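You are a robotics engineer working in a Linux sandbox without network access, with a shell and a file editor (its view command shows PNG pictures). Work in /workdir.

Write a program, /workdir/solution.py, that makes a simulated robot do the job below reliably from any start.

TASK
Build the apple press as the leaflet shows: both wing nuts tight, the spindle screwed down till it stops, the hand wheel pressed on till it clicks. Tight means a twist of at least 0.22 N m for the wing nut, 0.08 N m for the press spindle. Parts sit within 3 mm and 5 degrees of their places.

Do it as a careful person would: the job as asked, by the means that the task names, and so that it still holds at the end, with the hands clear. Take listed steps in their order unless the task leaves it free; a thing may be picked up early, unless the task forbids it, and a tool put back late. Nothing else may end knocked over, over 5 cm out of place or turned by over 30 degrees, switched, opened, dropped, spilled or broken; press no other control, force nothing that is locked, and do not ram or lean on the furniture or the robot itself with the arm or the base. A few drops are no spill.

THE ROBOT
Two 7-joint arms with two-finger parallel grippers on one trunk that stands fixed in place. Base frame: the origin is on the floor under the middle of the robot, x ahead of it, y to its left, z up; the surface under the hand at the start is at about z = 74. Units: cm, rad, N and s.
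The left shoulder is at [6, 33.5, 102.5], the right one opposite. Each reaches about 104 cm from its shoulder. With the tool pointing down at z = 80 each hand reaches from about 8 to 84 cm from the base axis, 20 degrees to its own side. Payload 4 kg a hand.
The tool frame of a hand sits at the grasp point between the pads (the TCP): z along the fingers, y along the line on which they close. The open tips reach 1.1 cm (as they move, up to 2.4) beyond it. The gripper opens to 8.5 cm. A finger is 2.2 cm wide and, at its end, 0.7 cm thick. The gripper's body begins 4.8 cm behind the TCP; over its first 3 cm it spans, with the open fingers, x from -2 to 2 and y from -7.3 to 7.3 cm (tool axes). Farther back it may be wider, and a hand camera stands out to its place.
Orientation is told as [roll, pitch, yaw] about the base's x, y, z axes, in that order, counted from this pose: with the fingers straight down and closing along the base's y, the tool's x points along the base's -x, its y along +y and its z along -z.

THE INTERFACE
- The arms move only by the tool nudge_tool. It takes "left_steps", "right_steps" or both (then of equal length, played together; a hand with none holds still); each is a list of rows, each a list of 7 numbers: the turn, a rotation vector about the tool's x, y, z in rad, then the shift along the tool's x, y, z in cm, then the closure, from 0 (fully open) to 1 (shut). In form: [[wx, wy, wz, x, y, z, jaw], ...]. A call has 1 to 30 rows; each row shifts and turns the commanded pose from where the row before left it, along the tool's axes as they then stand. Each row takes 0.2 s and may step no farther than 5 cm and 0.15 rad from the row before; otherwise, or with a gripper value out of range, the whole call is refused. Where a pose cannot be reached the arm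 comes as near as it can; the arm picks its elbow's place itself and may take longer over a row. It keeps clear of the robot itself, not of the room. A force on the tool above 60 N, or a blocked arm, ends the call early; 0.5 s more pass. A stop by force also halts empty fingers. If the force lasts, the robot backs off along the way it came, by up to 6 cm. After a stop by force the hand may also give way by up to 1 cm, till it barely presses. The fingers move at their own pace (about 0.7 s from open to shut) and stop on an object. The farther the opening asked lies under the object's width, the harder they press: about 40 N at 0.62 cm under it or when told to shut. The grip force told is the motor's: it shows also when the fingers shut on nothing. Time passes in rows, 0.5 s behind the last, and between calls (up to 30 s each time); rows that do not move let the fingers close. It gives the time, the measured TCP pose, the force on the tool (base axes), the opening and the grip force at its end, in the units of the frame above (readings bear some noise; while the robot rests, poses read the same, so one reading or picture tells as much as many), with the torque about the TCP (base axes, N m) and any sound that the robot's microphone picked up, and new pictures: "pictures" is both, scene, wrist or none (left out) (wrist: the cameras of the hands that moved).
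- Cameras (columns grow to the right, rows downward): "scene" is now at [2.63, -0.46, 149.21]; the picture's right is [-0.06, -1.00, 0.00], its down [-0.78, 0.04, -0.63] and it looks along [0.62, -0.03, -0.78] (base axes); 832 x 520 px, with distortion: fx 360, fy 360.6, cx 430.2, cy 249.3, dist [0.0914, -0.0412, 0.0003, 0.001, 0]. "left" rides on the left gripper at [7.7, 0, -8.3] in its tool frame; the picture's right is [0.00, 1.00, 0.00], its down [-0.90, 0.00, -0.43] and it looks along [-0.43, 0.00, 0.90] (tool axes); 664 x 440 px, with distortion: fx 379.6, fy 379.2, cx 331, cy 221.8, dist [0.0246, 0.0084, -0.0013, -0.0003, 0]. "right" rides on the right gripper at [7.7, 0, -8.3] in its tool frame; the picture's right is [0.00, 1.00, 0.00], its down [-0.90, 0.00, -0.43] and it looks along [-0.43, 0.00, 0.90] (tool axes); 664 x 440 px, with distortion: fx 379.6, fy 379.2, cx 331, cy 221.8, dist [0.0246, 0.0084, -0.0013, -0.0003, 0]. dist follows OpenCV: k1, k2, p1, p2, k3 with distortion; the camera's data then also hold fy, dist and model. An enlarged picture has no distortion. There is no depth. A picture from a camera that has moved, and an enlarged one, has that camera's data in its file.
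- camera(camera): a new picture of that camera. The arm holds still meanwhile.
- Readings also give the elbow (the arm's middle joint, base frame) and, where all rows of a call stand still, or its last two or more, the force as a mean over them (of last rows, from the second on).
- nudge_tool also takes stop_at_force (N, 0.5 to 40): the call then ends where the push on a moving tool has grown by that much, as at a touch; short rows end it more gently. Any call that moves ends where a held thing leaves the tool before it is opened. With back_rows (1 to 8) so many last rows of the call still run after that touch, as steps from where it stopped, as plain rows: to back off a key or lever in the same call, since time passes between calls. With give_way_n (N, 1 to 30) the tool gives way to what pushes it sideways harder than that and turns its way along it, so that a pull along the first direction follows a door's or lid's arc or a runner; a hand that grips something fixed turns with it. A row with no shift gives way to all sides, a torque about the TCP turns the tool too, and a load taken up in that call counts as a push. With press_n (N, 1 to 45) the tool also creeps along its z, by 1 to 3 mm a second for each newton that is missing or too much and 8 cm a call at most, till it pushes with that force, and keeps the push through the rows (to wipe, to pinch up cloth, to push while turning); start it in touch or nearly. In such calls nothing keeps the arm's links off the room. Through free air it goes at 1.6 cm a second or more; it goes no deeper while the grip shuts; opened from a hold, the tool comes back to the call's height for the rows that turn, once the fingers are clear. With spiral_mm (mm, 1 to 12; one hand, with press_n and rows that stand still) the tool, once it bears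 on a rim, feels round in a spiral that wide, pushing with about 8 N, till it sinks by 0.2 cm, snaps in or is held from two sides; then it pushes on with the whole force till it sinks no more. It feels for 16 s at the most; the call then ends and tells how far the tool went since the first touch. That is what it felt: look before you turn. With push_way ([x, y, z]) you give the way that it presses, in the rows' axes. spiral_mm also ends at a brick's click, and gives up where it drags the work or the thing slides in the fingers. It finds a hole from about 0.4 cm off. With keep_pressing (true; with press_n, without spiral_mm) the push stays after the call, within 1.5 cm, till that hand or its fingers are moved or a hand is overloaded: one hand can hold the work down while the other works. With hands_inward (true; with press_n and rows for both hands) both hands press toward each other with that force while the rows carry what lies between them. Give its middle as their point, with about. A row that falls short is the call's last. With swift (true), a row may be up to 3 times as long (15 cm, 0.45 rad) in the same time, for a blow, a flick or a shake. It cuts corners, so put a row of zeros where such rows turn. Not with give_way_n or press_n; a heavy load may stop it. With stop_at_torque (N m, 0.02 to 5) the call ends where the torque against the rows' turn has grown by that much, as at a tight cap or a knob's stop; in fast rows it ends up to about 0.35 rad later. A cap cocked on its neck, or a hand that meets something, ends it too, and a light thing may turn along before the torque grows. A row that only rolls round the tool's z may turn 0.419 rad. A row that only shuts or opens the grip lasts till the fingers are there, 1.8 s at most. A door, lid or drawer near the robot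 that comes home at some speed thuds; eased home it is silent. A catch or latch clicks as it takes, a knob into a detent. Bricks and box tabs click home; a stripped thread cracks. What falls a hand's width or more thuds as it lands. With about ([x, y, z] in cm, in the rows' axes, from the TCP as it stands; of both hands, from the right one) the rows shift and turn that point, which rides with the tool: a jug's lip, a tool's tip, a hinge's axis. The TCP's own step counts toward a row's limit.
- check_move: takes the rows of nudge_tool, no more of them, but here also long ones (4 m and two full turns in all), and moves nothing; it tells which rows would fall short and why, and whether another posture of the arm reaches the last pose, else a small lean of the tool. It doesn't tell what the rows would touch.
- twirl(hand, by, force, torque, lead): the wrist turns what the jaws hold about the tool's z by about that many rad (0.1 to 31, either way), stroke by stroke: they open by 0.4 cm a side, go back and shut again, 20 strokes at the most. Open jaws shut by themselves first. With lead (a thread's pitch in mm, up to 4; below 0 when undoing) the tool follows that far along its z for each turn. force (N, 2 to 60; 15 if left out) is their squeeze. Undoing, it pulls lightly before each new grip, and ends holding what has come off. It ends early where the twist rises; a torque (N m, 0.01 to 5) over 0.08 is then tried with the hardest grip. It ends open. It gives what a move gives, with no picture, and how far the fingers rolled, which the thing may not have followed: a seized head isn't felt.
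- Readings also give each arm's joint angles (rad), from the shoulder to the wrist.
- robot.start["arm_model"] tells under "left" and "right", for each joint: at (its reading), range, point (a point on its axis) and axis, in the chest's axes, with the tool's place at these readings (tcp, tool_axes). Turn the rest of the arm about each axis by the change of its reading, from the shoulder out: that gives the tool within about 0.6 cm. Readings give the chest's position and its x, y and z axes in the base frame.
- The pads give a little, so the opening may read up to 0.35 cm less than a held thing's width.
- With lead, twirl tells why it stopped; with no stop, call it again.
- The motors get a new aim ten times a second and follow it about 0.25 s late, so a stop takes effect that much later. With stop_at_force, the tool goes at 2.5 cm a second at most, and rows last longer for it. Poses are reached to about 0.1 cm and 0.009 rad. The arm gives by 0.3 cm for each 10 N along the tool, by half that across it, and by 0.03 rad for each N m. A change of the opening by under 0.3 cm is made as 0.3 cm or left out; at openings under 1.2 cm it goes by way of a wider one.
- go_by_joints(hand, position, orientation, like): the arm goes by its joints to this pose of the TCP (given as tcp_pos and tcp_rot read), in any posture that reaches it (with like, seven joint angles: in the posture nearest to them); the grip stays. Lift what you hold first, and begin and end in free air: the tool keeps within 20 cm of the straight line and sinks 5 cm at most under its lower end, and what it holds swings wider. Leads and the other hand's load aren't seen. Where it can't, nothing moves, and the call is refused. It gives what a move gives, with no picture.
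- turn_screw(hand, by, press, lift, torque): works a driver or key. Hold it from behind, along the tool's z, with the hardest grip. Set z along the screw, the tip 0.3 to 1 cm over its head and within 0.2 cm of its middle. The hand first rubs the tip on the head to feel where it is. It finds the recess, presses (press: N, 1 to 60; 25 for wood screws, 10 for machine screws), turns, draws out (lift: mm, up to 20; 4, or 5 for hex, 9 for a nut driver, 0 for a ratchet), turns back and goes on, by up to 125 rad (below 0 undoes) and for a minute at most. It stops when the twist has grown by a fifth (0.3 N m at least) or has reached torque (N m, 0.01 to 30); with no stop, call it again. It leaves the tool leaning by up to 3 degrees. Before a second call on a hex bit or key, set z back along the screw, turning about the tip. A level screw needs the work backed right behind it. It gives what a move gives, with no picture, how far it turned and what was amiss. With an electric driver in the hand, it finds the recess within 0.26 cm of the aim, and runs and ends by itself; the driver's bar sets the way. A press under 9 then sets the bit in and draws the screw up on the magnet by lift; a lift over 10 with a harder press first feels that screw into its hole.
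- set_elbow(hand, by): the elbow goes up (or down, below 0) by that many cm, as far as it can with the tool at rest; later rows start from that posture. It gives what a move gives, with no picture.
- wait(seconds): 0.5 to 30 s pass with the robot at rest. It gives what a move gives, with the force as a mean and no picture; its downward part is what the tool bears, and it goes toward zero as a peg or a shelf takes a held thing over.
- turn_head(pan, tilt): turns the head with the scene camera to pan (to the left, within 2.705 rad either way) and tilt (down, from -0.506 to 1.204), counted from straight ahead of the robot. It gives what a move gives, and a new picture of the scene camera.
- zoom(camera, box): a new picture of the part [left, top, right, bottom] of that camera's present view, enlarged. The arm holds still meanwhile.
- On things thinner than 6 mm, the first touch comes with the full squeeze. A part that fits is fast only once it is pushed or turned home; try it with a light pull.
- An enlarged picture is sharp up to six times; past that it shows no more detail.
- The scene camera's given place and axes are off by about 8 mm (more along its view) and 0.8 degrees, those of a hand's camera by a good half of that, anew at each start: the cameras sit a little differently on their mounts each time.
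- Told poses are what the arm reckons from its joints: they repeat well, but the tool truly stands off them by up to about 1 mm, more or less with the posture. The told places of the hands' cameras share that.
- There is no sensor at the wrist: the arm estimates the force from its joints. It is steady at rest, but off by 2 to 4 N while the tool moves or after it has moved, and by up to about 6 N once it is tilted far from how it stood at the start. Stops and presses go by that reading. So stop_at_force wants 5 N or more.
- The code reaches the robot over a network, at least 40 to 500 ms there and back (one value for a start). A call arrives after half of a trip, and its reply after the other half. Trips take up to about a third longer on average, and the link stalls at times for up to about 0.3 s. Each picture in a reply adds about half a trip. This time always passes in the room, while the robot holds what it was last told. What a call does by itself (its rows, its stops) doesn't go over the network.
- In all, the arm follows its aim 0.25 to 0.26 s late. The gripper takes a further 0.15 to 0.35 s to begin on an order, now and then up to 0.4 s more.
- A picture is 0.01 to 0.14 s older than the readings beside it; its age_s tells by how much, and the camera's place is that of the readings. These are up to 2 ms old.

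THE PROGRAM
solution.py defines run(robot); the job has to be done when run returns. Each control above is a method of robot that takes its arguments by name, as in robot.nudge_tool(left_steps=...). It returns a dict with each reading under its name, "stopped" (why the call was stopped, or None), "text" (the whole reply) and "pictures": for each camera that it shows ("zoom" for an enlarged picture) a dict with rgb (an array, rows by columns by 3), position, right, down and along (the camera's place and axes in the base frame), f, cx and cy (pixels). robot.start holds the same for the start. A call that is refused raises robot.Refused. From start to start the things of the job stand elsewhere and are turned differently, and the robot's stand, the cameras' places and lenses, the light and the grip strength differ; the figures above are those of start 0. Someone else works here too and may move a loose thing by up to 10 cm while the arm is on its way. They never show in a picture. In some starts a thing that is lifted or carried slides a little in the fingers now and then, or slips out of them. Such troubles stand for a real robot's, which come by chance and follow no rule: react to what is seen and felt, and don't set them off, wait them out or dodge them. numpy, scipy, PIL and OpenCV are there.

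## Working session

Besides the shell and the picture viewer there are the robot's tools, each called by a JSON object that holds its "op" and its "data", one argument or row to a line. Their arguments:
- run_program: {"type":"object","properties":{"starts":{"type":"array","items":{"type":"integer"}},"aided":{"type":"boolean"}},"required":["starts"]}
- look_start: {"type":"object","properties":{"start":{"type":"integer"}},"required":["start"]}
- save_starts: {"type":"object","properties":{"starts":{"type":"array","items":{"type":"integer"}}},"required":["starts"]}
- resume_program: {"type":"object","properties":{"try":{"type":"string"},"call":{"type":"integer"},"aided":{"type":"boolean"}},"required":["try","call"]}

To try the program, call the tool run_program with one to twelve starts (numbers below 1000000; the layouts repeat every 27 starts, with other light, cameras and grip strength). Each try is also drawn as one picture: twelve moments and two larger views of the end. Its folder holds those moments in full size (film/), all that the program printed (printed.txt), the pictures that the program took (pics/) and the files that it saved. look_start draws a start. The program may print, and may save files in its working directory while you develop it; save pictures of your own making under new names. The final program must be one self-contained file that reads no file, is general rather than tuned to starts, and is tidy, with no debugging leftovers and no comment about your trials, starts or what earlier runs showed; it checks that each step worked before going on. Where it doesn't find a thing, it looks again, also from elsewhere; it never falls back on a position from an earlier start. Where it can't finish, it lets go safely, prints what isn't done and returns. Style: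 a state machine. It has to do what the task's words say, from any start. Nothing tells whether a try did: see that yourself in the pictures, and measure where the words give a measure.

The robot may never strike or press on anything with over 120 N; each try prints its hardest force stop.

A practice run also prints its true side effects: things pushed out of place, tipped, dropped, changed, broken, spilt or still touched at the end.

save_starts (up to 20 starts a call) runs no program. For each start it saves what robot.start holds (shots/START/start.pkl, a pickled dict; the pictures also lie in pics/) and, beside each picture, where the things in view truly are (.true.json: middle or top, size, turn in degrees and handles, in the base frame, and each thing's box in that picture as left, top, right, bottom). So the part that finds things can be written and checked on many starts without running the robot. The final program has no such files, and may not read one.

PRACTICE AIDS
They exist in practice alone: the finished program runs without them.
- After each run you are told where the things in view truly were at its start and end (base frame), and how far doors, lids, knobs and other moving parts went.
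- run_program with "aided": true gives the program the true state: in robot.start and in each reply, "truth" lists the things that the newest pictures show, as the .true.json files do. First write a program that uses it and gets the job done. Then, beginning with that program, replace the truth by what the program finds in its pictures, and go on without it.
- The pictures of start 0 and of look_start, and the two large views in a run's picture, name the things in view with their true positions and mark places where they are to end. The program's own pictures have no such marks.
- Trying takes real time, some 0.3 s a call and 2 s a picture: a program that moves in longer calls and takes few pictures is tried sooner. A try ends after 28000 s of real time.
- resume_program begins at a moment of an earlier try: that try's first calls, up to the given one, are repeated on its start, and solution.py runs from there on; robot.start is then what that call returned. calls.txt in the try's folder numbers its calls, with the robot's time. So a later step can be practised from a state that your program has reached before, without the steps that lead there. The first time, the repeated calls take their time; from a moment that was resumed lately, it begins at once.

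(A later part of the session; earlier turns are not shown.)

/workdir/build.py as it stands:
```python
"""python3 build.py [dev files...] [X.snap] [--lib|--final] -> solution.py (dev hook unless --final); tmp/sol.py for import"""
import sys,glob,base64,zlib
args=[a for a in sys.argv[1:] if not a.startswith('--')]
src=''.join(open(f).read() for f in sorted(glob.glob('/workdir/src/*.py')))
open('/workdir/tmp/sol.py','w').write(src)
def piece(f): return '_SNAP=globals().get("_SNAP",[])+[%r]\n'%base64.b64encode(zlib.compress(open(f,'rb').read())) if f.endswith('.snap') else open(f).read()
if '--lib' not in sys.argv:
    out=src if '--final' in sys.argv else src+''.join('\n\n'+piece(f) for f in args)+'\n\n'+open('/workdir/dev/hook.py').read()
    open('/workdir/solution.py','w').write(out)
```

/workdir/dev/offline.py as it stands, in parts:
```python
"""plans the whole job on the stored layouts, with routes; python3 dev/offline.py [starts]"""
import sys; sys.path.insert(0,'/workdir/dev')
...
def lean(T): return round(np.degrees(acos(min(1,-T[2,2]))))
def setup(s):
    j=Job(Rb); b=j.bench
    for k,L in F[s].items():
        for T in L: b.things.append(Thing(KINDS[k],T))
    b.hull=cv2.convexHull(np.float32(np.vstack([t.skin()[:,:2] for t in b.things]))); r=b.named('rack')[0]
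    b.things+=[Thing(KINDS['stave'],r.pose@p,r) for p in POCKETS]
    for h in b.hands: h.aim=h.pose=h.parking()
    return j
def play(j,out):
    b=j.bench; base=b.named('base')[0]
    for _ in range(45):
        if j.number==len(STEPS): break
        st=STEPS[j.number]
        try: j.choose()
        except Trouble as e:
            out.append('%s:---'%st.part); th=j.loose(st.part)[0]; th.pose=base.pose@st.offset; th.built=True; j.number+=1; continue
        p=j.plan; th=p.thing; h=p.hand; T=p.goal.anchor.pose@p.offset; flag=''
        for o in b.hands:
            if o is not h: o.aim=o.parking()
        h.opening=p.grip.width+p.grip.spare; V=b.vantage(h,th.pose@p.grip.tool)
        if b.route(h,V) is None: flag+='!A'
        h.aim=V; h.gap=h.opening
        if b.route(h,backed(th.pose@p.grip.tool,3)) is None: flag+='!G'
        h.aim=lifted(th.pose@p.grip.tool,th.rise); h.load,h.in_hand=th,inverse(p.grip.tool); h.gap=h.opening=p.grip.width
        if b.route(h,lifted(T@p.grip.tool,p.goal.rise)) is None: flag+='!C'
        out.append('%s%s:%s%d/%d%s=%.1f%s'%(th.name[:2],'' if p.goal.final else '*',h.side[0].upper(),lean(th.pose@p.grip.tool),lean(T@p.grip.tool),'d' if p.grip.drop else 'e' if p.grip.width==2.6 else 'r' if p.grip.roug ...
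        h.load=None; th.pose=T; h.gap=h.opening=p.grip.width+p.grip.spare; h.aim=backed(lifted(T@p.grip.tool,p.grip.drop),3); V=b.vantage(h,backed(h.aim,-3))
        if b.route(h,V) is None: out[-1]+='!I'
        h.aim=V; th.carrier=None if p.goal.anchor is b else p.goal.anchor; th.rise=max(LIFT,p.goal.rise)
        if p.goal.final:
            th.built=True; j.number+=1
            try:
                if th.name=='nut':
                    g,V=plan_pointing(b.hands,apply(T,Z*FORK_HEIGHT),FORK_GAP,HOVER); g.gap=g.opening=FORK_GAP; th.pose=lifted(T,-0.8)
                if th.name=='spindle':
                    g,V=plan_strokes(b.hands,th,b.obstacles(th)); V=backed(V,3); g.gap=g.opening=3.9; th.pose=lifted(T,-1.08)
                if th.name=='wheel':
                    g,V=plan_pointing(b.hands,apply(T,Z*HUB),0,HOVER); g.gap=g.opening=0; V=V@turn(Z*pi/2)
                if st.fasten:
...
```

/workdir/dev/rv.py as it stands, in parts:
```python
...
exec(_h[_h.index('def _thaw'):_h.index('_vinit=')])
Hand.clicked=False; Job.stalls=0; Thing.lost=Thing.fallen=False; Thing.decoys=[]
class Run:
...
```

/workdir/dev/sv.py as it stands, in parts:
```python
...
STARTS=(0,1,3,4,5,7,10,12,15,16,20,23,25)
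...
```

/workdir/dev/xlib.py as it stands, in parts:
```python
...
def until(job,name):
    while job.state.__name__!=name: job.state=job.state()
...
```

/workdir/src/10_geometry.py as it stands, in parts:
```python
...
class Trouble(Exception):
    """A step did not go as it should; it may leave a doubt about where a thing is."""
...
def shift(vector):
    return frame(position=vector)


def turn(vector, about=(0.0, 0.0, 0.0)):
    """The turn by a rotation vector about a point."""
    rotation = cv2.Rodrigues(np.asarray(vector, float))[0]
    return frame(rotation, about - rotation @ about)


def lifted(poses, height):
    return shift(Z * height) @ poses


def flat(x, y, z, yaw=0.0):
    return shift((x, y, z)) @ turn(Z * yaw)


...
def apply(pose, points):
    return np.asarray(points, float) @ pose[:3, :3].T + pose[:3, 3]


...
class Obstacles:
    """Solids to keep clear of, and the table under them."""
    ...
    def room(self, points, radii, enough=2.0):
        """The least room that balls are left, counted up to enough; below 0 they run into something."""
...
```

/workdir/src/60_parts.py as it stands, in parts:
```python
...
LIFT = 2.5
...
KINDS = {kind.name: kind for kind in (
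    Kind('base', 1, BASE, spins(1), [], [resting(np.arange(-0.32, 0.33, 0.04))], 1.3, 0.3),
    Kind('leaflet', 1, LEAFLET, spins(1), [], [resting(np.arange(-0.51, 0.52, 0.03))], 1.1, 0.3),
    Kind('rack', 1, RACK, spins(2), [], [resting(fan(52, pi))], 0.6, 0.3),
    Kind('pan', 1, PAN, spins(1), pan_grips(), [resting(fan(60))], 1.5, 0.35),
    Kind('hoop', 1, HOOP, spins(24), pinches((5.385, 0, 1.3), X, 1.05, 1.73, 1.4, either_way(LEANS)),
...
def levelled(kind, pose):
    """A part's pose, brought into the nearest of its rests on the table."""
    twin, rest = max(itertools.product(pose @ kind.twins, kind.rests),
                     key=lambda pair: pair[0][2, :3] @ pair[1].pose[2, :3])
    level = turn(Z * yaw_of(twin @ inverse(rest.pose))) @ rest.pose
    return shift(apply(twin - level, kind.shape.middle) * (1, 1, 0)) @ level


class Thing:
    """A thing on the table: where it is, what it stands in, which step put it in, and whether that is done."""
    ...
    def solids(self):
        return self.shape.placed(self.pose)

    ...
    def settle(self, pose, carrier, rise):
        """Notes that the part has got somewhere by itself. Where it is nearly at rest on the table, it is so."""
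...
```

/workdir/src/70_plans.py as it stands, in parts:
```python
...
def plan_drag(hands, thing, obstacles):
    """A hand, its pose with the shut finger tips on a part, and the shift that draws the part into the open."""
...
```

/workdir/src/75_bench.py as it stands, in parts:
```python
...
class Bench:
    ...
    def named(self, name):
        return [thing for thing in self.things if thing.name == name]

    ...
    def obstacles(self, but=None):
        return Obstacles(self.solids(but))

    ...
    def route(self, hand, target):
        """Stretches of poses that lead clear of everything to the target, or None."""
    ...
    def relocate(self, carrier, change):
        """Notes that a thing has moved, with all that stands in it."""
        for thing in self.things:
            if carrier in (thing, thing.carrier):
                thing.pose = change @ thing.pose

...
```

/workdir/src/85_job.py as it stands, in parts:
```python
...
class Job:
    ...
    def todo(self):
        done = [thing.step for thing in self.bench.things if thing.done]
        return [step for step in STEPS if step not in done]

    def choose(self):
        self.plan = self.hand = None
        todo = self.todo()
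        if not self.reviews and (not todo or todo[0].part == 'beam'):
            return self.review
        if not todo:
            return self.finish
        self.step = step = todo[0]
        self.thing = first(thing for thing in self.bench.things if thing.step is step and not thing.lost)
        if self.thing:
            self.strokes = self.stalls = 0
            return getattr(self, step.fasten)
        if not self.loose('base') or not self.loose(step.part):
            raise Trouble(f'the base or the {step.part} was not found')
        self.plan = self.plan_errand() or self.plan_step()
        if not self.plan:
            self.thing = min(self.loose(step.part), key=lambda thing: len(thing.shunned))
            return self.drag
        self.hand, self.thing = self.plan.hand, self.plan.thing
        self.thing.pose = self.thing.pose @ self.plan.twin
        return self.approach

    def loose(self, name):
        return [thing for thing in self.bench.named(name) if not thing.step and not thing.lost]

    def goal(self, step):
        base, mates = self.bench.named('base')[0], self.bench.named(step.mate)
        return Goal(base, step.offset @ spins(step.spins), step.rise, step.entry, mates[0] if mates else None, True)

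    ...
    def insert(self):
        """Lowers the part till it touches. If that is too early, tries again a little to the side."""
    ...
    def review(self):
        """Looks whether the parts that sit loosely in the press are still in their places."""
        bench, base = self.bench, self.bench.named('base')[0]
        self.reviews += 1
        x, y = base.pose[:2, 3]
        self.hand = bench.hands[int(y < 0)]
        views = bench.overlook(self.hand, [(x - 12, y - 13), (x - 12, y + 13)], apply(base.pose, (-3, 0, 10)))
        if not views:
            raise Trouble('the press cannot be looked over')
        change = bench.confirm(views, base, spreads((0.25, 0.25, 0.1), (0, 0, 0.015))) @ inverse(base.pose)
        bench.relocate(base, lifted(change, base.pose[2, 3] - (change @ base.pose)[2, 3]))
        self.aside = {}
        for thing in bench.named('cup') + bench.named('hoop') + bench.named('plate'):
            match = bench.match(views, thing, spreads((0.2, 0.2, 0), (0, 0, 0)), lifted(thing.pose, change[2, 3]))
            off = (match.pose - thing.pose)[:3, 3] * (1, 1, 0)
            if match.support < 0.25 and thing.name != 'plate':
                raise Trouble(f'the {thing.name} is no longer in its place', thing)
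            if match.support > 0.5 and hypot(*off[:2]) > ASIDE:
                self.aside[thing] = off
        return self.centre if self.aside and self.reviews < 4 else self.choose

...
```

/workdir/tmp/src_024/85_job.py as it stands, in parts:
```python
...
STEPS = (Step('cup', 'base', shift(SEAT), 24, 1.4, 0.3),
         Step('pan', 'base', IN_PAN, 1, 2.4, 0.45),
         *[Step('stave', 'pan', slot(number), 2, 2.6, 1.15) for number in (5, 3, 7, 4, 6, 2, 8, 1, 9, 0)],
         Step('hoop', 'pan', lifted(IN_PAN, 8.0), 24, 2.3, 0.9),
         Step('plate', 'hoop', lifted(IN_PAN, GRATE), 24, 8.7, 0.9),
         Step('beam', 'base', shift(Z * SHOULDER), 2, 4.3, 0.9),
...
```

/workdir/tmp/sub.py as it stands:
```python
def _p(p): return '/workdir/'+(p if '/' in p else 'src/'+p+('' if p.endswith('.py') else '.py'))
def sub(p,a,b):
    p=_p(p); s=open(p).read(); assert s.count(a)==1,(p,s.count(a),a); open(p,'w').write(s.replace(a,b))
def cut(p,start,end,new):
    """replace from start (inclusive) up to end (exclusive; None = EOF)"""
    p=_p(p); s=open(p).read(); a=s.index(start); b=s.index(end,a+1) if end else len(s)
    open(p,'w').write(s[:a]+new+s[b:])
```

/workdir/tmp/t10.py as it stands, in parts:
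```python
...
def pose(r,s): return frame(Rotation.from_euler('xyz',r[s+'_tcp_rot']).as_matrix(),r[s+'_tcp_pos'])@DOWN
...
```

```bash
cd /workdir/tmp && cat > e12.py <<'E'
from sub import *
sub('85_job',"bench.relocate(base, lifted(change, base.pose[2, 3] - (change @ base.pose)[2, 3]))","bench.relocate(base, lifted(change, -change[2, 3]))")
sub('85_job',"""            self.thing = min(self.loose(step.part), key=lambda thing: len(thing.shunned))
            return self.drag
""","""            self.thing = min(self.loose(step.part), key=lambda thing: bool(thing.carrier))
            if self.thing.carrier:
                raise Trouble(f'the {step.part} cannot be brought to its place', self.thing)
            return self.drag
""")
cut('dev/offline.py',"def play(","        p=j.plan;","""def play(j,out,until=None):
    b=j.bench; base=b.named('base')[0]
    for _ in range(45):
        if not j.todo() or until and until(j): break
        st=j.todo()[0]; j.reviews=1
        try:
            if j.choose().__name__=='drag':
                g,V,w=plan_drag(b.hands,j.thing,b.obstacles(j.thing)); g.gap=g.opening=0; out.append('drag:%s%d%s'%(g.side[0].upper(),lean(V),'' if b.route(g,lifted(V,LIFT)) else '!')); j.thing.pose=shift(w)@j.thing.pose
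                if len(out)>4 and all('drag' in o for o in out[-4:]): raise Trouble('')
                continue
        except Trouble as e:
            out.append('%s:---'%st.part); th=j.loose(st.part)[0]; th.pose=base.pose@st.offset; th.step=st; th.done=True; continue
""")
sub('dev/offline.py',"th.built=True; j.number+=1\n            try:","th.step=st; th.done=True\n            try:")
sub('dev/offline.py',"        if p.goal.final:\n","        th.fallen=False\n        if th.name=='beam' and 0.6<abs(T[2,2])<0.8: th.pose=levelled(th.kind,T@turn(Y*0.6)); th.settle(th.pose,None,LIFT)\n        if p.goal.final:\n")
sub('dev/rv.py',"Thing.decoys=[]","Thing.decoys=[]; Thing.step=None")
E
python3 e12.py && cd .. && python3 build.py --lib && cat > tmp/t28.py <<'E'
"""a part in a random rest at a random free place, when its turn has come"""
import sys; sys.path.insert(0,'/workdir/dev')
from offline import *
rng=np.random.default_rng(int(sys.argv[1]))
for a in sys.argv[2:]:
  name,ri,n=a.split(':'); kind=KINDS[name]
  for it in range(int(n)):
    s=rng.choice(STARTS); j=setup(s); b=j.bench; base=b.named('base')[0]; t=time.time()
    k=[i for i,q in enumerate(STEPS) if q.part==name][-1]
    for q in STEPS[:k]:
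        th=j.loose(q.part)[0]; th.pose=base.pose@q.offset; th.step=q; th.done=True; th.carrier=base
        if q.part=='nut': th.pose=lifted(th.pose,-0.8)
    for th in b.things: th.reachable=True
    th=j.loose(name)[0]; O=Obstacles(b.solids(th),0); near=rng.random()<0.6
    while True:
        P=flat(*(base.pose[:2,3]+(rng.uniform(-22,15),rng.uniform(-35,35))),0,rng.uniform(0,7))@kind.rests[int(ri)].pose; r=O.room(apply(P,kind.shape.skin),0.0)
        if r>0 and (r<0.6 or not near): break
    th.settle(P,None,LIFT); out=[]; play(j,out,lambda j:th.done)
    print(name,ri,(P[:2,3]-base.pose[:2,3]).round().astype(int),'r%.1f'%r,' '.join(o[2:] if o[:2]==name[:2] else o for o in out),'%.0fs'%(time.time()-t),flush=True)
E
export OMP_NUM_THREADS=1 OPENBLAS_NUM_THREADS=1
(timeout 550 python3 tmp/t28.py 1 nut:1:8 nut:0:5 beam:2:4 beam:0:3 > tmp/g1.txt 2>&1 &  timeout 550 python3 tmp/t28.py 2 stave:0:8 plate:1:5 spindle:0:4 wheel:0:3 cup:1:3 > tmp/g2.txt 2>&1; wait); cat tmp/g1.txt tmp/g2.txt
```

```text
nut 1 [-17  31] r2.0 *:L24/1=9.4 :R24/66=1.8[L0] 4s
nut 1 [-12 -24] r0.0 :R48/67=7.3[L0] 20s
nut 1 [10  7] r0.5 t:--- 7s
nut 1 [-17  22] r2.0 :R44/71=7.8[L0] 3s
nut 1 [-5 27] r0.2 drag:L8 *:L12/37=9.6 :R24/66=1.8[L0] 12s
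nut 1 [10 -6] r0.6 t:--- 7s
nut 1 [-18 -27] r2.0 :R44/71=6.1[L0] 4s
nut 1 [-11  32] r0.4 *:L8/33=9.6 :R24/66=1.8[L9] 4s
nut 0 [ 6 15] r0.1 *:L28/28r=8.7 :L28/62=1.8[L9] 5s
nut 0 [-12   9] r2.0 *:L12/12r=8.6 :R24/66=1.8[L0] 10s
nut 0 [ 11 -28] r2.0 *:R32/32=6.8 :L20/70=1.8[L0] 10s
nut 0 [ 7 12] r0.1 :L20/70=3.1[L0] 0s
nut 0 [-10   7] r0.3 drag:R46 :R28/62=1.8[L0] 6s
beam 2 [ -8 -27] r0.3 *:R8/46r=1.5 :L40/40=1.0 7s
beam 2 [ 13 -24] r2.0 *:R40/57r=2.0 :L46/46=2.8 4s
beam 2 [-13 -14] r2.0 *:L15/47r=1.5 :L52/52=1.6 6s
beam 2 [ 10 -12] r0.3 *:R8/46r=3.4 :L34/34=1.1 5s
beam 0 [-10  17] r1.4 *:L46/46r=11.5 :L28/28=0.7 2s
beam 0 [ 10 -13] r0.2 *:R15/15r=9.8 :L28/28=0.7 2s
beam 0 [  3 -20] r0.6 :L22/22=1.3 0s
stave 0 [ 3 24] r0.5 *:L28/62e=8.0 :L15/15=0.7 2s
stave 0 [ -3 -35] r0.3 :R58/32d=5.7 3s
stave 0 [-14   4] r0.2 :R28/62d=5.9 4s
stave 0 [ 14 -32] r0.3 :R58/32d=5.3 3s
stave 0 [  3 -21] r2.0 :R28/62d=6.6 3s
stave 0 [-9 14] r0.1 :L34/56d=5.9 4s
stave 0 [ 1 13] r0.2 drag:L40 :R52/38d=6.2 6s
stave 0 [11 32] r0.5 *:L28/62e=6.6 :L0/0=0.0 5s
plate 1 [ -8 -17] r0.3 *:R46/66r=5.8!C :L15/15=0.1 23s
plate 1 [-1 24] r2.0 *:L0/0r=1.0 *:L46/66r=5.8 :L15/15=0.1 7s
plate 1 [ 8 17] r2.0 *:L54/66r=6.3 :L8/8=0.0 3s
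plate 1 [ 4 16] r0.5 *:L16/8r=1.0 *:L58/54r=6.7 :L8/8=0.0 8s
plate 1 [12  7] r0.0 *:L47/46r=1.6!G!I *:R15/15r=1.1 *:R0/0r=1.0 *:R0/0r=1.0 *:R0/0r=1.0 *:R0/0r=1.0 *:R0/0r=1.0 *:R0/0r=1.0 *:R0/0r=1.0 *:R0/0r=1.0 *:R0/0r=1.0 *:R0/0r=1.0 *:R0/0r=1.0 *:R0/0r=1.0 *:R0/0r=1.0 *:R0/0r=1.0 *:R0/0r=1.0 *:R0/0r=1.0 *:R0/0r=1.0 *:R0/0r=1.0 *:R0/0r=1.0 *:R0/0r=1.0 *:R0/0r=1.0 *:R0/0r=1.0 *:R0/0r=1.0 *:R0/0r=1.0 *:R0/0r=1.0 *:R0/0r=1.0 *:R0/0r=1.0 *:R0/0r=1.0 *:R0/0r=1.0 *:R0/0r=1.0 *:R0/0r=1.0 *:R0/0r=1.0 *:R0/0r=1.0 *:R0/0r=1.0 *:R0/0r=1.0 *:R0/0r=1.0 *:R0/0r=1.0 *:R0/0r=1.0 *:R0/0r=1.0 *:R0/0r=1.0 *:R0/0r=1.0 *:R0/0r=1.0 *:R0/0r=1.0 169s
spindle 0 [  0 -13] r0.0 indle:--- 2s
spindle 0 [ 1 20] r2.0 :L22/61=0.7[L22] 1s
spindle 0 [  4 -18] r0.6 *:R25/25r=7.6 :R15/68=0.8[L40] 2s
spindle 0 [-16  23] r0.3 :L52/31=1.5[L22] 0s
wheel 0 [ 6 15] r0.1 :L22/22=1.0[L4] 0s
wheel 0 [-12   9] r0.4 :L15/15=1.0[L8] 0s
wheel 0 [-13  32] r0.3 :L15/15=1.0[L4] 0s
cup 1 [-12  20] r0.4 drag:L0 :R36/52=3.5 2s
cup 1 [-12   4] r0.0 :L33/52=1.5 0s
cup 1 [-15 -11] r0.6 :L36/52=2.8 0s
```

```bash
cd /workdir && ls && wc -l src/*
```

```text
build.py
dev
montage.py
pics
runs
shots
solution.py
src
start0
tmp
   265 src/10_geometry.py
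   137 src/20_shapes.py
   356 src/30_vision.py
   162 src/40_arm.py
   128 src/50_hand.py
   183 src/60_parts.py
   166 src/70_plans.py
   262 src/75_bench.py
   558 src/85_job.py
  2217 total
```

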